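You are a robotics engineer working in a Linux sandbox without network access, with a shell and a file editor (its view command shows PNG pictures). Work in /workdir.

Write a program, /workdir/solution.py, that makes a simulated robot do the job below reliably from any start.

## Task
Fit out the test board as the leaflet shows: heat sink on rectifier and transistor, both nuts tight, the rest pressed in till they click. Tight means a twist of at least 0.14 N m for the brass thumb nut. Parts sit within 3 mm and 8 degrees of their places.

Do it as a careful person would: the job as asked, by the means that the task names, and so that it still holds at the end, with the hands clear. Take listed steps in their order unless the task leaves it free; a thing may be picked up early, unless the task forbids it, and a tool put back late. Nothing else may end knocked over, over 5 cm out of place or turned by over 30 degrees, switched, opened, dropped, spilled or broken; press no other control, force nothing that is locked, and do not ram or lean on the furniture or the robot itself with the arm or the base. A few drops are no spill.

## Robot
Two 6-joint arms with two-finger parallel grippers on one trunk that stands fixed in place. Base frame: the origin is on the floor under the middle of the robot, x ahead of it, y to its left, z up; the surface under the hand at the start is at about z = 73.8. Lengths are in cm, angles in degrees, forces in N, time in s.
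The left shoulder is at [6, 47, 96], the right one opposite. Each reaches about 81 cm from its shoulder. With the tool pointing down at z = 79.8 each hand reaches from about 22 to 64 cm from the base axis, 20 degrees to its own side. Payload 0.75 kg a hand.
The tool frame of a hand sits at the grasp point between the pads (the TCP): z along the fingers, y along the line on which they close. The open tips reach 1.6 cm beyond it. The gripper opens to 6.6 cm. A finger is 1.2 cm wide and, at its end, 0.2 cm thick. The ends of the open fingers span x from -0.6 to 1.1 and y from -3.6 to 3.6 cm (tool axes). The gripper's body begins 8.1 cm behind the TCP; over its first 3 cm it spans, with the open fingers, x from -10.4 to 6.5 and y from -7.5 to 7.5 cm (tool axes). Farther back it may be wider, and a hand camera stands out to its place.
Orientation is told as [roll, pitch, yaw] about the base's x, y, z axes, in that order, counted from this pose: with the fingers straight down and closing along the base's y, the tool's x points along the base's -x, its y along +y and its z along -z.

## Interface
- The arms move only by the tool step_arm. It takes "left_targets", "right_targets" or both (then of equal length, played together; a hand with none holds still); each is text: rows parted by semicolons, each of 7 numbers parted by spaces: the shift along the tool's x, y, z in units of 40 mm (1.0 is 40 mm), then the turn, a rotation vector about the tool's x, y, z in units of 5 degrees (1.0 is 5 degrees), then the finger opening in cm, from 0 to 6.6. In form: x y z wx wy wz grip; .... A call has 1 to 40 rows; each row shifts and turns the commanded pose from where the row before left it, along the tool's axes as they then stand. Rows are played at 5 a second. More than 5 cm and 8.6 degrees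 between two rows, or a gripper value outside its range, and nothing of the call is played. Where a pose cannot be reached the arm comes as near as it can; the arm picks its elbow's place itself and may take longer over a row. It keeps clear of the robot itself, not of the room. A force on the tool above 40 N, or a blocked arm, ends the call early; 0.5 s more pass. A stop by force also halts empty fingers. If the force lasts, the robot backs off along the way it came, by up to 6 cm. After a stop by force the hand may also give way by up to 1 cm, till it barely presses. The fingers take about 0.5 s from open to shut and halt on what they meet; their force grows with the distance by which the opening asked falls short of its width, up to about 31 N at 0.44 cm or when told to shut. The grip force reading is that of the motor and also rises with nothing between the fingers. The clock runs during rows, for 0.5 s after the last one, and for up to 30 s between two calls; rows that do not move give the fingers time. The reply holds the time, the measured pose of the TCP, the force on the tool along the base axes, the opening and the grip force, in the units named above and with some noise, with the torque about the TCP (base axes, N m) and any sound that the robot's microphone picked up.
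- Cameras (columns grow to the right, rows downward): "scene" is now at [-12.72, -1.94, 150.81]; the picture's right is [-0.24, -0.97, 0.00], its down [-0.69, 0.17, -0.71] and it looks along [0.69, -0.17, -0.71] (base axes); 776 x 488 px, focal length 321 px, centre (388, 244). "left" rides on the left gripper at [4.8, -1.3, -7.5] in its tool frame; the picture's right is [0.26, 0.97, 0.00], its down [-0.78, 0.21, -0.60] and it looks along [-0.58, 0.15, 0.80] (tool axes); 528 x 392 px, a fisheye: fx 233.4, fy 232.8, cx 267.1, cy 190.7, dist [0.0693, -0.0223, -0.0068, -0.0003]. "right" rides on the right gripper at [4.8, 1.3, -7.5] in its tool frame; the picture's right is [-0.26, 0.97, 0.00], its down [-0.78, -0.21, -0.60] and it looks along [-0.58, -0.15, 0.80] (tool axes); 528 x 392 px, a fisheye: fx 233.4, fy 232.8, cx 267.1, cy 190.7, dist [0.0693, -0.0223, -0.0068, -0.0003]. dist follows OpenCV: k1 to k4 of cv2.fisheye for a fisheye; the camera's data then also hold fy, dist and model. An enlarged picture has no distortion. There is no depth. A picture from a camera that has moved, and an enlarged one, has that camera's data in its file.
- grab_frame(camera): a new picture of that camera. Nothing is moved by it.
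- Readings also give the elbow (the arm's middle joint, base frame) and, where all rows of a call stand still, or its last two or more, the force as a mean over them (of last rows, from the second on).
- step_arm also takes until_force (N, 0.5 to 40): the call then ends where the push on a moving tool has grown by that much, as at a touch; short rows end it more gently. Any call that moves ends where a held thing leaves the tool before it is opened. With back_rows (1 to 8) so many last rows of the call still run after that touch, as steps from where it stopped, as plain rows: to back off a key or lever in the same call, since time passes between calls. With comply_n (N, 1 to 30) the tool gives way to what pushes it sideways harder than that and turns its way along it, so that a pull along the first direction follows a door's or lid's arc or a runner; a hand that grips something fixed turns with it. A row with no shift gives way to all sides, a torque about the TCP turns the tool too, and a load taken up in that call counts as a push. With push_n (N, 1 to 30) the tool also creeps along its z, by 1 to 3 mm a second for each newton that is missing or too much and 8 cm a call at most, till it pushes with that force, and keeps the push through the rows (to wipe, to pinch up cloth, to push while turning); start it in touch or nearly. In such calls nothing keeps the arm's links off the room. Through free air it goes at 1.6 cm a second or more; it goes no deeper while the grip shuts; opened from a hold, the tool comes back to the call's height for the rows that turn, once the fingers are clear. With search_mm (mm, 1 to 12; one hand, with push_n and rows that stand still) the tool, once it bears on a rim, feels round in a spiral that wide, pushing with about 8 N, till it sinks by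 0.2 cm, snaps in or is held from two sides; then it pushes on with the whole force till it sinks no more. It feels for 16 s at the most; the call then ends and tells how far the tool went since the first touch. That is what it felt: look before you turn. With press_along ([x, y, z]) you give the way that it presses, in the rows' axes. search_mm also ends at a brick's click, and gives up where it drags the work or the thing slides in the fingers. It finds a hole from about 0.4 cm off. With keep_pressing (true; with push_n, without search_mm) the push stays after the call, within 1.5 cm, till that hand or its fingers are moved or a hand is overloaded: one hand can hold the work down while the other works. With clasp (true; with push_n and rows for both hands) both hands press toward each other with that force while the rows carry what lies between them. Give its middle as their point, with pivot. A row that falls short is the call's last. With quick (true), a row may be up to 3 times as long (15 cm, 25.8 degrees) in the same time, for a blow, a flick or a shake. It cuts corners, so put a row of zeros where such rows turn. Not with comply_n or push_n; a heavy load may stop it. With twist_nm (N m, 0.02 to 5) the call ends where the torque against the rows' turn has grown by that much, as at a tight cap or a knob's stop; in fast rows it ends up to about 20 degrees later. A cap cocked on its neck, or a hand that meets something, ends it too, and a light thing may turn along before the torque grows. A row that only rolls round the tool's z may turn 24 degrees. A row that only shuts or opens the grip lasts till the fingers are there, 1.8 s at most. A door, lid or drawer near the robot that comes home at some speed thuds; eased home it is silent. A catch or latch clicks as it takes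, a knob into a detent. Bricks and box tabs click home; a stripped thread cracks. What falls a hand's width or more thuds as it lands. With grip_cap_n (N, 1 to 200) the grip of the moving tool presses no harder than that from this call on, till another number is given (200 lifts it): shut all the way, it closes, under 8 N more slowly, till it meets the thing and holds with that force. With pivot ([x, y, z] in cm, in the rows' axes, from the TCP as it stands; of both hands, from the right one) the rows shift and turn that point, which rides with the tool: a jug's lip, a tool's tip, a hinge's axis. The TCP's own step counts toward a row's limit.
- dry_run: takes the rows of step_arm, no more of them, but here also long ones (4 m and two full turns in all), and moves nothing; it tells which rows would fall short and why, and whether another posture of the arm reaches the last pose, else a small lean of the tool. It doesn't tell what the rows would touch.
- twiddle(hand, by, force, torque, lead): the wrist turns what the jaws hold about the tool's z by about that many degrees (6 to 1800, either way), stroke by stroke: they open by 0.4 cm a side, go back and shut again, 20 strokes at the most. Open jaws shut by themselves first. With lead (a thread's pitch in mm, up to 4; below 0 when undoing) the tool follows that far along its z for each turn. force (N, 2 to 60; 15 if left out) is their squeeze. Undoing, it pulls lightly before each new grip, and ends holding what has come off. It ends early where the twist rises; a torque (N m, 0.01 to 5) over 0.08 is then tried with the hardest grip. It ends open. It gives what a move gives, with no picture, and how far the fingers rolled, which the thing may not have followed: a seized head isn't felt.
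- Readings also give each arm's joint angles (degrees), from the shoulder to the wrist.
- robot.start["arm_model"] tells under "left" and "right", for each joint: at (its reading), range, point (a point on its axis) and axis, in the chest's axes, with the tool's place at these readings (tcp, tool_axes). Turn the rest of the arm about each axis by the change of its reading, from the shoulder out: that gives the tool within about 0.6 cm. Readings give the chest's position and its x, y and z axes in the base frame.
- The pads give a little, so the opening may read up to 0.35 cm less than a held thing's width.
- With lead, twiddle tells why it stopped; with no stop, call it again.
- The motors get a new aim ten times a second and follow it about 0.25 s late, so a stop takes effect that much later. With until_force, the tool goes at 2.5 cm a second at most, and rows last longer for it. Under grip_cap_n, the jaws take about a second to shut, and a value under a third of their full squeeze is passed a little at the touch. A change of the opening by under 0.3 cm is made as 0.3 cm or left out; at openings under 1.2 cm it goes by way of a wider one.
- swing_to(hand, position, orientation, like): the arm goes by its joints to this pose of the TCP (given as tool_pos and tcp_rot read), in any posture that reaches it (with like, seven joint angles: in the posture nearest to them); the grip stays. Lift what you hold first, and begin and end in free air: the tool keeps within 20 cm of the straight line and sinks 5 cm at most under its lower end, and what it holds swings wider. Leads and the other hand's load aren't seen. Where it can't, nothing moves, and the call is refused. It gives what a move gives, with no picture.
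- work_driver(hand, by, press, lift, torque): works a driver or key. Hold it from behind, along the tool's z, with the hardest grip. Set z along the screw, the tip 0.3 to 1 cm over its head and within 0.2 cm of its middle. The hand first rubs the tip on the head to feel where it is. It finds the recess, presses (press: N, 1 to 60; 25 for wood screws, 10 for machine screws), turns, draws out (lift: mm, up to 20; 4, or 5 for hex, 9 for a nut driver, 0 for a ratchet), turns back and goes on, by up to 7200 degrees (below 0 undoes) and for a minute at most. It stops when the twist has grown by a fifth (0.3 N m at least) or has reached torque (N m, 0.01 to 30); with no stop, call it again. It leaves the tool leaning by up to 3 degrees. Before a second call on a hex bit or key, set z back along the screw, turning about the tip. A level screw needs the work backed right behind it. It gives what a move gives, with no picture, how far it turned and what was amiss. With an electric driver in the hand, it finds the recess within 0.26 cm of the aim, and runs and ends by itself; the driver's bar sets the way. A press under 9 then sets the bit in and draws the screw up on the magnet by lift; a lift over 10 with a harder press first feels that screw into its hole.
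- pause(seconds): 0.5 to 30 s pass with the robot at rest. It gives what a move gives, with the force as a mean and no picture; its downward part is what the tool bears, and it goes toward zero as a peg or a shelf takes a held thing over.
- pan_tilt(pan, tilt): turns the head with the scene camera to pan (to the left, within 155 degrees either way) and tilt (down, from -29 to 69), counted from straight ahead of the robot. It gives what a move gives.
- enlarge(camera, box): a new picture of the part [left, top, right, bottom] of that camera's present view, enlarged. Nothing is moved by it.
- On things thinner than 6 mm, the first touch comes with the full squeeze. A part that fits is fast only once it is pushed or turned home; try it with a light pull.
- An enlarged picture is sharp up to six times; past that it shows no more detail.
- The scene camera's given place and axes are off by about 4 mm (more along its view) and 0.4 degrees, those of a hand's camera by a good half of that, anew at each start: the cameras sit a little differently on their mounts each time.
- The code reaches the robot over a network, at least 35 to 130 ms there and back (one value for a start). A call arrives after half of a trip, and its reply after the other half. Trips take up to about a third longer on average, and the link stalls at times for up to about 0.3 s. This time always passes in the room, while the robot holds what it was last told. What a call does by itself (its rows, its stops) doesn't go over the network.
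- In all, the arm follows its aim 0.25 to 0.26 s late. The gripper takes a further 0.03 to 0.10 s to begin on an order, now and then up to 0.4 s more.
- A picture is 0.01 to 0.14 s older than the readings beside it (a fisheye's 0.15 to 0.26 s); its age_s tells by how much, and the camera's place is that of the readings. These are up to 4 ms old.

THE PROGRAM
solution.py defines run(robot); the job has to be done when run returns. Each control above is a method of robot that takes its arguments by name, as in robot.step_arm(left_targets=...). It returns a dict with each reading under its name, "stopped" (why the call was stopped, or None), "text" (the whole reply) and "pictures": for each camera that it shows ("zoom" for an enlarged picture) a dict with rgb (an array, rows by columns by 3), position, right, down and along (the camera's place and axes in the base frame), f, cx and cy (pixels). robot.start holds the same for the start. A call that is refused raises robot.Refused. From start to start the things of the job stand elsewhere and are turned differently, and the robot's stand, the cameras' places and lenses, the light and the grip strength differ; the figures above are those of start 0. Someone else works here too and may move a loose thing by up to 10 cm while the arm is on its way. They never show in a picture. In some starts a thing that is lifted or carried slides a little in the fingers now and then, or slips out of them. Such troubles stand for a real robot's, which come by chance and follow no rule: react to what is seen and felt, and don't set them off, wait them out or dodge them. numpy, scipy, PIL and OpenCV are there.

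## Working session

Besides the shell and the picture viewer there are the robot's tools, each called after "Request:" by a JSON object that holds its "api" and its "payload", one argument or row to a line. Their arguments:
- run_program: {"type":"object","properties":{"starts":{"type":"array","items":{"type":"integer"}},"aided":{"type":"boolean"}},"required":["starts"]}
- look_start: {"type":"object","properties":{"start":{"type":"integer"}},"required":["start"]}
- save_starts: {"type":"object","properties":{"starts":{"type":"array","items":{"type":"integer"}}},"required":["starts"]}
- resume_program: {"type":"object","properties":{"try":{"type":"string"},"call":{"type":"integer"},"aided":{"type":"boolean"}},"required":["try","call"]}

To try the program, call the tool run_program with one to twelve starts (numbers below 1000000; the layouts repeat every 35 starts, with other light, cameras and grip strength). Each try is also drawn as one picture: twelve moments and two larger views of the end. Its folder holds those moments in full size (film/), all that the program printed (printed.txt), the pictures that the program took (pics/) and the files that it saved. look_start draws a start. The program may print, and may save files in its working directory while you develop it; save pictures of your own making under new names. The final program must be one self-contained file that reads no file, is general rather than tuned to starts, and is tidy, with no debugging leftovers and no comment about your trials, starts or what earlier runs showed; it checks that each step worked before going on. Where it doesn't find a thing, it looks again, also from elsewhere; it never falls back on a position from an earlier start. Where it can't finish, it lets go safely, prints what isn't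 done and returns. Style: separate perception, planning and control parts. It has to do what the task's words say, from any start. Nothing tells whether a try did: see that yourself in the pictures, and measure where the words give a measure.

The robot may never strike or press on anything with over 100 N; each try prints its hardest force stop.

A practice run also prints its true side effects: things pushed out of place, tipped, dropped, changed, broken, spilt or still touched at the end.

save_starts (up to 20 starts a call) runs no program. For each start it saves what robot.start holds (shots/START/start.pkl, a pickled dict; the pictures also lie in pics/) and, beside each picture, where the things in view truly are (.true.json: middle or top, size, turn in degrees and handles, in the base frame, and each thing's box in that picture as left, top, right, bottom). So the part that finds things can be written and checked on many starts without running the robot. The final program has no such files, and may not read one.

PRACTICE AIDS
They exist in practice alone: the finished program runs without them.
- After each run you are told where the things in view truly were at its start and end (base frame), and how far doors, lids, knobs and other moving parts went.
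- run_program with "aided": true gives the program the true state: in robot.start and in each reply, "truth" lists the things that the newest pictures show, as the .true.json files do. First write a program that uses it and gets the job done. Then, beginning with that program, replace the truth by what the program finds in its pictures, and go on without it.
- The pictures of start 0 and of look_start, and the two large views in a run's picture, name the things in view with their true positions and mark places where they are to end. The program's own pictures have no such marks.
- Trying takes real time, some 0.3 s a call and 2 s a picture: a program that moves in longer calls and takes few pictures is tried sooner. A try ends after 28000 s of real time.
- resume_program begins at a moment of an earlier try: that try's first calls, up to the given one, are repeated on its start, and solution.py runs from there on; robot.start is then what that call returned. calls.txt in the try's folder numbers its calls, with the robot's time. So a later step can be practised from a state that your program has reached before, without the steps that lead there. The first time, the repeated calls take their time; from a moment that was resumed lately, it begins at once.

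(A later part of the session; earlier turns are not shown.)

```bash
cd /workdir && ls && ls src dev runs runs/008_start0 runs/008_start0/pics && wc -l src/* dev/*.py
```

```text
dev
pics
runs
shots
solution.py
src
start0
dev:
base0.py
bfit.pkl
board.pkl
devarm.py
e1.py
e2.py
e3.py
lib.py
mont.py
obs.pkl
q1.py
q2.py
q3.py
q4.py
q5.py
q6.py
q7.py

runs:
002_start1
003_start0
004_start0
005_start0
006_start0
006_start12
006_start5
007_start0
008_start0

runs/008_start0:
calls.txt
film
film.png
log.pkl
pics
printed.txt
solution.py

runs/008_start0/pics:
000_left.json
000_left.png
000_right.json
000_right.png
000_scene.json
000_scene.png
004_left.json
004_left.png
006_zoom.json
006_zoom.png
008_left.json
008_left.png
009_zoom.json
009_zoom.png
011_left.json
011_left.png
012_zoom.json
012_zoom.png
015_left.json
015_left.png
016_zoom.json
016_zoom.png
018_left.json
018_left.png
019_zoom.json
019_zoom.png
021_scene.json
021_scene.png
023_zoom.json
023_zoom.png
024_zoom.json
024_zoom.png
027_zoom.json
027_zoom.png
028_zoom.json
028_zoom.png

src:
a_geom.py
b_shape.py
d_view.py
e_kin.py
   83 src/a_geom.py
  116 src/b_shape.py
  143 src/d_view.py
   83 src/e_kin.py
   39 dev/base0.py
   50 dev/devarm.py
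   25 dev/e1.py
   39 dev/e2.py
   17 dev/e3.py
   19 dev/lib.py
    9 dev/mont.py
   22 dev/q1.py
   23 dev/q2.py
   44 dev/q3.py
   29 dev/q4.py
   21 dev/q5.py
   35 dev/q6.py
   25 dev/q7.py
  822 total
```

```bash
cd /workdir && cat src/a_geom.py src/b_shape.py src/d_view.py src/e_kin.py
```

```text
"""Fits out the test board: finds the parts, plans grasps and regrasps, and builds it step by step.

Lengths are in cm and angles in degrees unless a name says otherwise; poses are 4x4 matrices.
"""
import itertools
import math

import cv2
import numpy as np
from scipy.spatial import ConvexHull
from scipy.spatial.transform import Rotation

# =============================================================================================
# Geometry
# =============================================================================================

UP = np.array([0.0, 0.0, 1.0])


def turn(axis, angle):
    """Rotation matrix about 'x', 'y' or 'z'."""
    c, s = math.cos(math.radians(angle)), math.sin(math.radians(angle))
    if axis == "x":
        return np.array([[1, 0, 0], [0, c, -s], [0, s, c]])
    if axis == "y":
        return np.array([[c, 0, s], [0, 1, 0], [-s, 0, c]])
    return np.array([[c, -s, 0], [s, c, 0], [0, 0, 1]])


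def pose(rot=None, at=(0.0, 0.0, 0.0)):
    out = np.eye(4)
    if rot is not None:
        out[:3, :3] = rot
    out[:3, 3] = at
    return out


def inverse(T):
    return pose(T[:3, :3].T, -T[:3, :3].T @ T[:3, 3])


def apply(T, points):
    return np.asarray(points, float) @ T[:3, :3].T + T[:3, 3]


def shifted(T, by):
    return pose(T[:3, :3], T[:3, 3] + by)


def from_rotvec(vec):
    return Rotation.from_rotvec(vec, degrees=True).as_matrix()


def to_rotvec(rot):
    return Rotation.from_matrix(rot).as_rotvec(degrees=True)


def nudged(T, step):
    """T shifted by step[:3] and turned about its own origin by step[3:], both in outer axes."""
    return pose(from_rotvec(step[3:]) @ T[:3, :3], T[:3, 3] + step[:3])


def difference(goal, T):
    """The step with which nudged(T, step) equals goal."""
    return np.r_[goal[:3, 3] - T[:3, 3], to_rotvec(goal[:3, :3] @ T[:3, :3].T)]


def norm(v):
    return float(np.linalg.norm(v))


def unit(v):
    v = np.asarray(v, float)
    return v / np.maximum(np.linalg.norm(v, axis=-1, keepdims=True), 1e-9)


def angle_between(a, b):
    return math.degrees(math.acos(np.clip(unit(a) @ unit(b), -1, 1)))


def wrapped(angle):
    return (angle + 180.0) % 360.0 - 180.0


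# =============================================================================================
# Models: convex solids and shapes made of them
# =============================================================================================

RIDGE, HOLLOW, GRADED = 0, 1, 2


class Solid:
    """A convex body, given by its corners. Edges between nearly level faces count as smooth."""

    def __init__(self, corners, colour=None, radius=0.0):
        self.corners = np.asarray(corners, float)
        self.colour, self.radius = colour, radius
        self.hull = ConvexHull(self.corners)
        _, first = np.unique(np.round(self.hull.equations, 4) + 0.0, axis=0, return_index=True)
        self.planes = self.hull.equations[np.sort(first)]
        self.middle = self.corners.mean(0)
        self.reach = float(np.linalg.norm(self.corners - self.middle, axis=1).max())

    def edges(self):
        """Ends and face normals of each edge."""
        hull, found = self.hull, []
        for i, neighbours in enumerate(hull.neighbors):
            for k, j in enumerate(neighbours):
                n1, n2 = hull.equations[i, :3], hull.equations[j, :3]
                if j > i and n1 @ n2 < 0.9999:
                    a, b = self.corners[np.delete(hull.simplices[i], k)]
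                    found.append((a, b, n1, n2))
        return found

    def depth(self, points):
        """Distance of points outside the solid (a lower bound); negative inside."""
        return (points @ self.planes[:, :3].T + self.planes[:, 3]).max(-1)

    def hides(self, points, eye, shrink=0.01):
        """Which points the solid hides from the eye."""
        rays = eye - points
        along = np.clip(((self.middle - points) * rays).sum(1) / (rays * rays).sum(1), 0, 1)
        near = np.flatnonzero(np.linalg.norm(points + rays * along[:, None] - self.middle, axis=1) < self.reach)
        hidden = np.zeros(len(points), bool)
        if len(near):
            out = points[near] @ self.planes[:, :3].T + self.planes[:, 3] + shrink
            rate = rays[near] @ self.planes[:, :3].T
            cross = -out / np.where(np.abs(rate) < 1e-9, 1e-9, rate)
            enter = np.where(rate <= -1e-9, cross, 0.0).max(1)
            leave = np.where(rate > -1e-9, cross, 1.0).min(1)
            hidden[near] = np.maximum(enter, 0.0) < np.minimum(leave, 1.0)
        return hidden


def block(size, at=(0, 0, 0), colour=None, radius=0.0):
    signs = np.array(list(itertools.product((-0.5, 0.5), repeat=3)))
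    return Solid(signs * size + at, colour, radius)


def circle(diameter, count=32):
    angles = (np.arange(count) + 0.5) * 2 * np.pi / count
    return np.c_[np.cos(angles), np.sin(angles), np.zeros(count)] * diameter / 2


def drum(diameter, height, at=(0, 0, 0), colour=None, axis="z", radius=0.0):
    ring = circle(diameter)
    corners = np.vstack([ring - UP * height / 2, ring + UP * height / 2])
    return Solid((corners if axis == "z" else corners[:, [0, 2, 1]]) + at, colour, radius)


class Shape:
    """Solids that move together, with points spread along their edges for matching with pictures.

    Further lines may be given, each by its ends, its two face normals and its kind: RIDGE or
    HOLLOW, plus GRADED if its first face is always the redder or lighter side in a picture.
    """

    def __init__(self, solids, lines=(), spacing=0.12):
        self.solids = list(solids)
        edges = [(*edge, RIDGE, solid.radius) for solid in self.solids for edge in solid.edges()]
        columns = []
        for a, b, n1, n2, kind, radius in edges + [(*line, 0.0) for line in lines]:
            a, b = np.asarray(a, float), np.asarray(b, float)
            length, tangent = norm(b - a), unit(b - a)
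            trim = min(radius, length / 4) if length > 0.5 else 0.0
            count = max(1, round((length - 2 * trim) / spacing))
            smooth = np.dot(n1, n2) > 0.95
            radius = 0.0 if smooth else radius
            inset = radius * (np.add(n1, n2)) / (1 + np.dot(n1, n2))
            for share in (np.arange(count) + 0.5) / count:
                columns.append(np.r_[a + tangent * (trim + share * (length - 2 * trim)) - inset, tangent, n1, n2,
                                     radius, smooth, kind, length / count])
        table = np.array(columns)
        for solid in self.solids:
            table = table[solid.depth(table[:, :3]) > -0.012 - 1.01 * table[:, 12]]
        self.points, self.tangents, self.first, self.second = (table[:, i:i + 3] for i in (0, 3, 6, 9))
        self.radii, self.lengths = table[:, 12], table[:, 15]
        kinds = table[:, 14].astype(int)
        self.smooth, self.hollow, self.graded = table[:, 13] > 0, kinds & HOLLOW > 0, kinds & GRADED > 0

    def seen_from(self, eye):
        """Index, place, outward direction and outline flag of the edge points that an eye sees."""
        rays = unit(eye - self.points)
        one, two = (self.first * rays).sum(1), (self.second * rays).sum(1)
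        outline = ((one > 0) != (two > 0)) & ~self.hollow
        crease = (np.minimum(one, two) > 0.12) & ~self.smooth
        index = np.flatnonzero(outline | crease)
        outline = outline[index]
        middle = unit(self.first[index] + self.second[index])
        across = unit(np.cross(self.tangents[index], rays[index]))
        away = np.where(outline[:, None] & ~self.graded[index, None], middle, self.second[index] - self.first[index])
        away[self.hollow[index]] *= -1
        across *= np.where((across * away).sum(1) < 0, -1.0, 1.0)[:, None]
        points = self.points[index] + np.where(outline[:, None], across, middle) * self.radii[index, None]
        keep = np.ones(len(index), bool)
        for solid in self.solids:
            keep[keep] = ~solid.hides(points[keep], eye, 0.015 + 0.6 * solid.radius)
        return index[keep], points[keep], across[keep], outline[keep]


# =============================================================================================
# Perception: pictures, and fitting a shape's edges to them
# =============================================================================================

def sample(image, pixels):
    """Interpolated colours at an array of (column, row) places."""
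    flat = np.asarray(pixels, np.float32).reshape(-1, 2)
    count = len(flat)
    flat = np.vstack([flat, np.zeros((-count % 256 + 256 * (count == 0), 2), np.float32)]).reshape(-1, 256, 2)
    values = cv2.remap(image, flat, None, cv2.INTER_LINEAR, borderMode=cv2.BORDER_REPLICATE)
    return values.reshape(-1, *image.shape[2:])[:count].reshape(*np.shape(pixels)[:-1], *image.shape[2:])


class View:
    """A picture with its lens and the camera's pose, and the bodies known to stand in its way."""

    def __init__(self, picture):
        self.image = cv2.GaussianBlur(picture["rgb"].astype(np.float32), (0, 0), 0.7)
        left, _, right = np.linalg.svd(np.column_stack([picture[k] for k in ("right", "down", "along")]))
        self.pose = pose(left @ right, picture["position"])
        self.focal = np.array([picture["f"], picture.get("fy", picture["f"])], float)
        self.centre = np.array([picture["cx"], picture["cy"]], float) - 0.5
        self.bend = np.array(picture["dist"], float) if picture.get("model") == "fisheye" else None
        self.size = np.array(self.image.shape[1::-1])
        self.blockers = []

    @property
    def eye(self):
        return self.pose[:3, 3]

    def project(self, points):
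        local = (np.asarray(points, float) - self.eye) @ self.pose[:3, :3]
        if self.bend is None:
            return self.centre + self.focal * local[..., :2] / np.maximum(local[..., 2:], 1e-3)
        off = np.maximum(np.linalg.norm(local[..., :2], axis=-1, keepdims=True), 1e-9)
        angle = np.minimum(np.arctan2(off, local[..., 2:]), 1.45)
        angle = angle * np.polyval(np.r_[self.bend[::-1], 1.0], angle ** 2)
        return self.centre + self.focal * local[..., :2] / off * angle

    def shows(self, points, border=3):
        """Which points fall inside the picture with no known body in front."""
        points = np.atleast_2d(points)
        pixels = self.project(points)
        inside = ((pixels > border) & (pixels < self.size - 1 - border)).all(1)
        inside &= unit(points - self.eye) @ self.pose[:3, 2] > (0.2 if self.bend is None else 0.6)
        for T, solids, grow in self.blockers:
            back = inverse(T)
            local, eye = apply(back, points), apply(back, self.eye)
            for solid in solids:
                inside[inside] = ~solid.hides(local[inside], eye, -grow)
        return inside


class EdgeSearch:
    """Colour steps found across the edges that a shape, at a given pose, would show in a view."""

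    def __init__(self, view, shape, T, reach):
        index, points, across, outline = shape.seen_from(apply(inverse(T), view.eye))
        world = apply(T, points)
        keep = view.shows(world) if len(world) else np.zeros(0, bool)
        self.view, self.index, self.points, self.outline = view, index[keep], points[keep], outline[keep]
        world, across = world[keep], across[keep] @ T[:3, :3].T
        self.pixels = view.project(world)
        along = (view.project(world + 0.01 * shape.tangents[self.index] @ T[:3, :3].T) - self.pixels) / 0.01
        outward = (view.project(world + 0.01 * across) - self.pixels) / 0.01
        self.normals = unit(along)[:, ::-1] * [1, -1]
        self.scale = (self.normals * outward).sum(1)
        self.normals *= np.where(self.scale < 0, -1.0, 1.0)[:, None]
        self.scale = np.maximum(np.abs(self.scale), 1.0)
        self.lengths = shape.lengths[self.index] * np.linalg.norm(along, axis=1) / self.scale
        self.stride = np.maximum(0.7, self.scale * reach / 18)
        self.offsets = np.arange(-21, 22) * self.stride[:, None]
        line = self.pixels[:, None] + self.offsets[..., None] * self.normals[:, None]
        side = unit(along)[:, None] * np.clip(0.04 * self.scale, 0.8, 3.0)[:, None, None]
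        self.colours = sum(sample(view.image, line + k * side) for k in (-1, 0, 1)) / 3
        tones = np.log(self.colours + 25.0)
        steps = np.zeros_like(tones)
        steps[:, 2:-2] = (tones[:, :-4] + 2 * tones[:, 1:-3] - 2 * tones[:, 3:-1] - tones[:, 4:]) / 3
        self.strength = np.linalg.norm(steps, axis=2)
        graded = shape.graded[self.index]
        drop = np.zeros_like(self.strength)
        drop[:, 1:-1] = (self.colours[:, :-2, 0] - self.colours[:, 2:, 0]) / 160
        self.strength[graded] = np.maximum(drop[graded], 0)

    def nearest(self, reach):
        """For each point the offset (pixels) of the likeliest step, and how clear it is (0 to 1)."""
        s = self.strength
        peak = np.zeros_like(s, bool)
        peak[:, 3:-3] = (s[:, 3:-3] >= s[:, 2:-4]) & (s[:, 3:-3] > s[:, 4:-2])
        width = np.maximum(self.scale * reach * 0.6, 1.0)[:, None]
        merit = peak * s / (s + 0.15) * np.exp(-0.5 * (self.offsets / width) ** 2)
        rows, best = np.arange(len(s)), np.clip(merit.argmax(1), 1, s.shape[1] - 2)
        a, b, c = s[rows, best - 1], s[rows, best], s[rows, best + 1]
        fraction = np.clip(0.5 * (a - c) / np.minimum(a - 2 * b + c, -1e-6), -0.5, 0.5)
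        clear = (merit[rows, best] > 0) * b ** 2 / (b ** 2 + 0.06 ** 2)
        return self.offsets[rows, best] + fraction * self.stride, clear


class Fit:
    """A pose fitted to pictures: support is the share of the visible edge length that was found."""

    def __init__(self, T, support=0.0, length=0.0, information=None):
        self.pose, self.support, self.length = T, support, length
        self.information = np.zeros((6, 6)) if information is None else information


def fit_shape(views, shape, T, spread, reaches=(0.3, 0.2, 0.12, 0.08, 0.05, 0.05), expected=None):
    """Moves a shape till its edges lie on colour steps.

    spread holds the six standard deviations (cm, degrees) by which the pose may differ from the
    expected one; reaches are the widths searched, round by round.
    """
    expected = T if expected is None else expected
    prior = np.diag(1.0 / np.asarray(spread, float) ** 2)
    result = Fit(T)
    for reach in reaches:
        found = []
        for view in views:
            search = EdgeSearch(view, shape, T, reach)
            offset, clear = search.nearest(reach)
            found.append((search, search.pixels + offset[:, None] * search.normals, clear))
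        length = sum(search.lengths.sum() for search, _, _ in found)
        if length < 0.5:
            return Fit(T)
        for _ in range(3):
            information, pull, support = np.zeros((6, 6)), np.zeros(6), 0.0
            for search, targets, clear in found:
                world = apply(T, search.points)
                pixels = search.view.project(world)
                miss = ((targets - pixels) * search.normals).sum(1) / search.scale
                slope = np.column_stack([((search.view.project(world + 0.01 * axis) - pixels) * search.normals).sum(1)
                                         for axis in np.eye(3)]) / (0.01 * search.scale[:, None])
                rows = np.hstack([slope, np.radians(np.cross(world - T[:3, 3], slope))])
                noise = np.maximum(0.012, 0.35 / search.scale)
                trust = clear * search.lengths / (1 + (miss / np.maximum(reach / 3, 1.5 * noise)) ** 2) ** 2
                information += rows.T @ (rows * (trust / noise ** 2)[:, None])
                pull += rows.T @ (trust / noise ** 2 * miss)
                support += (clear * search.lengths * (np.abs(miss) < np.maximum(0.045, 3 * noise))).sum()
            T = nudged(T, np.linalg.solve(information + prior, pull + prior @ difference(expected, T)))
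        result = Fit(T, support / length, length, information)
    return result


# =============================================================================================
# Planning: arm kinematics
# =============================================================================================

HANDS = ("left", "right")
TOOL_DOWN = np.diag([-1.0, 1.0, -1.0])


def tool_pose(position, roll_pitch_yaw):
    return pose(Rotation.from_euler("xyz", roll_pitch_yaw, degrees=True).as_matrix() @ TOOL_DOWN, position)


class Chain:
    """One arm: waist, shoulder, elbow, forearm roll, wrist pitch and wrist roll."""

    def __init__(self, model, chest):
        points = np.array(model["point"])
        self.shoulder = points[1] + chest
        self.sense = model["axis"][0][2]
        self.upper = norm(points[3] - points[1])
        self.fore = norm(points[5] - points[3])
        self.hand = norm(np.array(model["tcp"]) - points[5])
        elbow = points[3] - points[1]
        azimuth = math.radians(self.sense * model["at"][0])
        outward = elbow[0] * math.cos(azimuth) + elbow[1] * math.sin(azimuth)
        self.crank = math.degrees(math.atan2(outward, elbow[2])) - model["at"][1]
        self.low, self.high = np.delete(np.array(model["range"], float), 2, axis=0).T
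        self.low[2] = self.crank + 2.0

    def frames(self, q):
        """Tool pose, and a point and the axis of each joint."""
        s = self.sense
        waist = turn("z", s * q[0])
        elbow = self.shoulder + self.upper * (waist @ turn("y", q[1] + self.crank))[:, 2]
        fore = waist @ turn("y", q[1] + q[2])
        wrist = elbow + self.fore * fore[:, 2]
        rolled = fore @ turn("z", s * q[3])
        rot = rolled @ turn("y", q[4]) @ turn("z", s * q[5])
        points = np.array([self.shoulder, self.shoulder, elbow, wrist, wrist, wrist])
        axes = np.array([s * UP, waist[:, 1], waist[:, 1], s * fore[:, 2], rolled[:, 1], s * rot[:, 2]])
        return pose(rot, wrist + self.hand * rot[:, 2]), points, axes

    def forward(self, q):
        return self.frames(q)[0]

    def jacobian(self, q, point=None):
        """Shift (cm) of a point on the tool and turn (degrees) per degree of each joint."""
        T, points, axes = self.frames(q)
        point = T[:3, 3] if point is None else point
        return np.vstack([np.radians(np.cross(axes, point - points)).T, axes.T])

    def solutions(self, T):
        """Both wrist postures for a tool pose, whatever the joint limits; none if it is too far."""
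        reach = T[:3, 3] - self.hand * T[:3, 2] - self.shoulder
        flat, far = math.hypot(reach[0], reach[1]), norm(reach)
        bend = (far ** 2 - self.upper ** 2 - self.fore ** 2) / (2 * self.upper * self.fore)
        if abs(bend) >= 1:
            return []
        bend = math.acos(bend)
        upper = math.atan2(flat, reach[2]) - math.atan2(self.fore * math.sin(bend),
                                                        self.upper + self.fore * math.cos(bend))
        azimuth = math.degrees(math.atan2(reach[1], reach[0]))
        q1, q2 = math.degrees(upper) - self.crank, math.degrees(bend) + self.crank
        W = (turn("z", azimuth) @ turn("y", q1 + q2)).T @ T[:3, :3]
        pitch = math.degrees(math.acos(np.clip(W[2, 2], -1, 1)))
        first = math.degrees(math.atan2(W[1, 2], W[0, 2]))
        last = math.degrees(math.atan2(W[2, 1], -W[2, 0]))
        s = self.sense
        return [np.array([s * azimuth, q1, q2, s * first, pitch, s * last]),
                np.array([s * azimuth, q1, q2, wrapped(s * first + 180), -pitch, wrapped(s * last + 180)])]

    def room(self, q):
        """Degrees from the nearest joint limit."""
        return float(min((q - self.low).min(), (self.high - q).min()))

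    def solve(self, T, near=None, room=0.0):
        """Joint angles within the limits, nearest to a given posture; None if there are none."""
        good = [q for q in self.solutions(T) if self.room(q) >= room]
        if not good:
            return None
        return good[0] if near is None else min(good, key=lambda q: np.abs(q - near).sum())
```

```bash
cd /workdir && cat dev/lib.py dev/devarm.py dev/mont.py dev/e3.py dev/q3.py
```

```text
import glob,os,pickle,json,time
for _f in sorted(glob.glob('/workdir/src/*.py')):
    exec(compile(open(_f).read(),_f,'exec'))
np.set_printoptions(suppress=True,linewidth=200)
def draw(view,items,sc=2,crop=None):
    im=cv2.resize(np.clip(view.image,0,255).astype(np.uint8),None,fx=sc,fy=sc,interpolation=cv2.INTER_CUBIC)
    for shape,T,col in items:
        i,p,a,o=shape.seen_from(apply(inverse(T),view.eye))
        w=apply(T,p); w=w[view.shows(w)] if len(w) else w
        for u,v in (view.project(w)+0.5)*sc-0.5: cv2.circle(im,(int(u*16),int(v*16)),12,col,-1,cv2.LINE_AA,4)
    return im
def savim(im,f='/workdir/pics/m.png'): cv2.imwrite(f,np.ascontiguousarray(im[...,::-1]))
def tile(ims,cols,size=None):
    if size: ims=[cv2.resize(m,size,interpolation=cv2.INTER_AREA) for m in ims]
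    h=max(m.shape[0] for m in ims); w=max(m.shape[1] for m in ims)
    W=np.zeros((h*((len(ims)+cols-1)//cols),w*cols,3),np.uint8)
    for i,m in enumerate(ims): W[(i//cols)*h:(i//cols)*h+m.shape[0],(i%cols)*w:(i%cols)*w+m.shape[1]]=m
    return W
def Q(r,h): return np.delete(np.array(r[h+'_joint angles'],float),2)
import pickle
class Dev:
    def __init__(s,robot):
        s.r=robot; s.last=robot.start; s.log=[]
        s.ch={h:Chain(robot.start['arm_model'][h],np.array([0,0,96.])) for h in HANDS}
        s.qc={h:s.q(h) for h in HANDS}; s.grip={h:6.6 for h in HANDS}
    def T(s,h): return tool_pose(s.last[h+'_tool_pos'],s.last[h+'_tcp_rot'])
    def q(s,h): return np.delete(np.array(s.last[h+'_joint angles'],float),2)
    def rec(s,tag,r):
        if 'left_tool_pos' in r: s.last=r
        s.log.append((tag,dict(r),{h:v.copy() for h,v in s.qc.items()})); return r
    def swing(s,h,q):
        T=s.ch[h].forward(q)
        r=s.r.swing_to(hand=h,position=[float(v) for v in T[:3,3]],orientation=[float(v) for v in Rotation.from_matrix(T[:3,:3]@TOOL_DOWN).as_euler('xyz',degrees=True)],like=[float(v) for v in np.insert(q,2,0)])
        s.qc[h]=q; s.rec('swing '+h,r); s.show(h); return r
    def rows(s,h,Ts,still=2,show=True,**kw):
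        rows=[]; A=s.ch[h].forward(s.qc[h])
        for B in Ts:
            D=inverse(A)@B; rows.append(list(D[:3,3]/4)+list(to_rotvec(D[:3,:3])/5)+[s.grip[h]]); A=B
        rows+=[[0]*6+[s.grip[h]]]*still
        for i in range(0,len(rows),40):
            r=s.r.step_arm(**{h+'_targets':';'.join(' '.join('%.5f'%v for v in q) for q in rows[i:i+40])},**kw)
        return r
    def jmove(s,h,q,grip=None,step=3.,astep=7.,still=2,show=True,**kw):
        if grip is not None: s.grip[h]=grip
        q0=s.qc[h]; ch=s.ch[h]
        for n in range(1,200):
            Ts=[ch.forward(q0+(q-q0)*i/n) for i in range(n+1)]
            ds=np.array([difference(b,a) for a,b in zip(Ts,Ts[1:])])
            if np.linalg.norm(ds[:,:3],axis=1).max()<step and np.linalg.norm(ds[:,3:],axis=1).max()<astep and np.abs(q-q0).max()/n<10: break
        r=s.rows(h,Ts[1:],still,**kw); s.qc[h]=q.copy(); s.rec('move '+h,r)
        if show: s.show(h)
        return r
    def lmove(s,h,T,grip=None,step=2.,astep=5.,still=2,show=True,**kw):
        if grip is not None: s.grip[h]=grip
        A=s.ch[h].forward(s.qc[h]); d=difference(T,A); n=max(1,int(np.ceil(max(norm(d[:3])/step,norm(d[3:])/astep))))
        r=s.rows(h,[nudged(A,d*(i+1)/n) for i in range(n)],still,**kw); s.qc[h]=s.ch[h].solve(T,s.qc[h],-50); s.rec('move '+h,r)
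        if show: s.show(h)
        return r
    def show(s,h):
        r=s.last; T=s.T(h)
        ex=[l for l in r['text'].split('\n') if not l.startswith(('left_','right_','clock','chest','head','left joints','right joints'))]
        print(h[0],r['clock'],T[:3,3].round(2),'dq',(s.q(h)-s.qc[h]).round(1),'q',s.qc[h].round(0),'F',r.get(h+'_mean force',r[h+'_ft_force']),'w',r[h+'_width'],r[h+'_grasp_force'],r['stopped'] or '',ex or '')
    def grab(s,c): return s.rec('grab '+c,s.r.grab_frame(camera=c))
    def zoom(s,c,box): return s.rec('zoom '+c,s.r.enlarge(camera=c,box=[int(b) for b in box]))
    def save(s): pickle.dump(s.log,open('log.pkl','wb'))
def proj(c,P):
    d=np.array(P)-c['position']; z=d@c['along']
    return c['cx']+c['f']*(d@c['right'])/z, c['cy']+c['f']*(d@c['down'])/z
np.set_printoptions(suppress=True,linewidth=200)
import sys
from PIL import Image
out,cols,sc=sys.argv[1],int(sys.argv[2]),float(sys.argv[3])
ims=[Image.open(f).convert('RGB') for f in sys.argv[4:]]
ims=[m.resize((int(m.width*sc),int(m.height*sc)),Image.LANCZOS) for m in ims]
w=max(m.width for m in ims);h=max(m.height for m in ims)
W=Image.new('RGB',(w*cols,h*((len(ims)+cols-1)//cols)))
for i,m in enumerate(ims): W.paste(m,((i%cols)*w,(i//cols)*h))
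W.save(out)
def run(robot):
    d=Dev(robot); h='left'; ch=d.ch[h]
    d.swing('right',d.ch['right'].solve(pose(TOOL_DOWN,[30,-44,106])))
    d.swing(h,ch.solve(pose(turn('y',-20)@TOOL_DOWN,[55,19,96])))
    for w in (6.6,4,2,1,0):
        d.jmove(h,d.qc[h],grip=w,still=5,show=False); print(d.last[h+'_width']); d.grab(h); d.zoom(h,[150,90,390,330])
    d.rec('pan',robot.pan_tilt(pan=35,tilt=20))
    sc=d.grab('scene')['pictures']['scene']; eye=sc['position']
    P=np.array([25,22,128.]); v=unit(P-eye); side=unit(np.cross(UP,v)); up=np.cross(v,side)
    for name,R,w in (('front',np.column_stack([np.cross(side,-up),side,-up]),3),('side',np.column_stack([side,np.cross(-up,side),-up]),3)):
        q=ch.solve(pose(R,P+8*up*-1),room=2); print(name,q)
        if q is None:
            R=R@turn('z',180); q=ch.solve(pose(R,P-8*up),room=2); print(q)
        d.jmove(h,q,grip=w,still=5,show=False)
        u,vv=proj(sc,P); d.zoom('scene',[u-150,vv-95,u+150,vv+95])
        u,vv=proj(sc,P-6*up); d.zoom('scene',[u-70,vv-45,u+70,vv+45])
    d.save()
exec(open('/workdir/dev/lib.py').read())
SOCK={'rect':[-5.55,5.8,2.8,2.8],'trans':[-1.15,5.8,3.6,2.4],'L1':[7.75,5.8,3.2,2.0],'C1':[-7.7,1.05,3.6,1.6],'C2':[-2.55,1.05,3.6,1.6],'C3':[2.8,1.05,3.6,2.2],'T1':[7.95,1.05,2.4,2.2],
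'C4':[-8.1,-2.9,2.6,1.3],'K1':[-3.55,-2.9,2.1,1.7],'C5':[.85,-2.9,1.6,0],'C6':[4.5,-2.9,1.6,0],'C7':[8.25,-2.9,1.3,0],'F1':[-7.7,-6.25,3,1.2],'J1':[-1.15,-6.25,4.4,1.0],'B1':[5.8,-6.25,1.5,0]}
def loop(w,d,off,z,at):
    if d: P=np.array([[-1,-1,0],[1,-1,0],[1,1,0],[-1,1,0]])*[w/2+off,d/2+off,0]
    else: P=circle(w+2*off,24)
    P=P+[at[0],at[1],z]
    return [(a,b,unit(np.cross(b-a,UP))) for a,b in zip(P,np.roll(P,-1,0))]
def sock_lines(n,kind,off,z):
    x,y,w,d=SOCK[n]
    if kind=='top': return [(a,b,UP,o,GRADED) for a,b,o in loop(w,d,off,z,(x,y))]
    if kind=='foot': return [(a,b,o,UP,GRADED+HOLLOW) for a,b,o in loop(w,d,off,z,(x,y))]
    if kind=='lip': return [(a,b,unit(UP-o),-o,GRADED) for a,b,o in loop(w,d,off,z,(x,y))]
H={n:(0.35 if n in('rect','trans') else 0.55) for n in SOCK}
def board(off=.325): return Shape([],lines=[l for n in SOCK for l in sock_lines(n,'top',off,H[n])],spacing=.25)
def coarse(view,B,T):
    # rectified white-on-green correlation
    S=8;us,vs=np.meshgrid(np.arange(-16*S,16*S)/S,np.arange(-14*S,14*S)/S)
    P=apply(T,np.stack([us,vs,us*0+.5],-1).reshape(-1,3))
    im=sample(view.image,view.project(P)).reshape(*us.shape,3); ok=view.shows(P).reshape(us.shape)
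    r=im[...,0].copy(); th=np.clip(cv2.morphologyEx(r,cv2.MORPH_TOPHAT,np.ones((7,7)))/100,0,1); g=cv2.dilate(((im[...,1]>1.3*im[...,0])&(im[...,1]>1.1*im[...,2])).astype('u1'),np.ones((7,7))); w=(th*g*ok).astype('f4'); w=cv2.GaussianBlur(w,(0,0),1.5)-cv2.GaussianBlur(w,(0,0),6)
    best=(-1e9,)
    for a in np.arange(-9,9.1,1):
        t=np.zeros((20*S,24*S),'f4')
        for n in SOCK:
            pts=np.array([l[0] for l in sock_lines(n,'top',.17,0)])@turn('z',a).T
            cv2.polylines(t,[np.int32((pts[:,:2]+[12,10])*S*16)],True,1,2,cv2.LINE_8,4)
        m=cv2.matchTemplate(w,t,cv2.TM_CCORR); _,v,_,loc=cv2.minMaxLoc(m)
        if v>best[0]: best=(v,a,loc)
    return T@pose(turn('z',best[1]),[best[2][0]/S-4,best[2][1]/S-4,0])
if __name__=='__main__':
    B=board(); data=[]; ims=[]
    for s,bc in ((0,(53.4,4.8)),(12,(48.4,-.2)),(5,(43.4,-.2))):
        L=pickle.load(open(f'runs/006_start{s}/log.pkl','rb'))
        T0=pose(turn('z',-90),[*bc,75.5])
        for i,(t,r,c) in enumerate(L):
            if not r['pictures'] or t.startswith('swing'): continue
            v=View(list(r['pictures'].values())[0])
            T=coarse(v,B,T0)
            f=fit_shape([v],B,T,[1,1,1,5,5,5] if 'scene' not in t else [1,1,.02,.5,.5,5],(.5,.5,.4,.3,.3,.2,.2,.12,.08,.05,.05))
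            if f.support<.45: print(s,t,difference(f.pose,T0).round(2),round(f.support,2),round(f.length))
            data.append((s,i,t,f.pose,f.support))
            if 0: ims.append(draw(v,[(B,f.pose,(255,0,255))],1))
    pickle.dump(data,open('dev/bfit.pkl','wb'))
```

```bash
cd /workdir && cat runs/008_start0/printed.txt | head -30; P=runs/008_start0/pics; python3 dev/mont.py pics/m.png 3 0.8 $P/004_left.png $P/008_left.png $P/018_left.png $P/009_zoom.png $P/012_zoom.png $P/019_zoom.png; python3 dev/mont.py pics/m2.png 2 0.9 $P/023_zoom.png $P/024_zoom.png $P/027_zoom.png $P/028_zoom.png
```

```text
r 1.8 [ 30.18 -43.86 105.63] dq [ 0.3  0.9  0.   0.  -0.1 -0. ] q [  7. -22. 112.   0.  90.   7.] F [4.7, 1.4, 2.5] w 6.6 0.1  
l 3.2 [54.43 19.14 94.83] dq [0.2 0.6 0.9 0.2 0.6 0.4] q [ 34.  32.  65. -12.  67.  37.] F [-7.3, 4.4, -1.0] w 6.6 0.2  
6.6
4.0
2.0
1.0
0.0
front [ 41.92454285   0.21216665  66.02801346  35.99759601 122.95775871  83.1348339 ]
side [ 41.92454285   0.21216665  66.02801346  35.99759601 122.95775871  -6.8651661 ]
```

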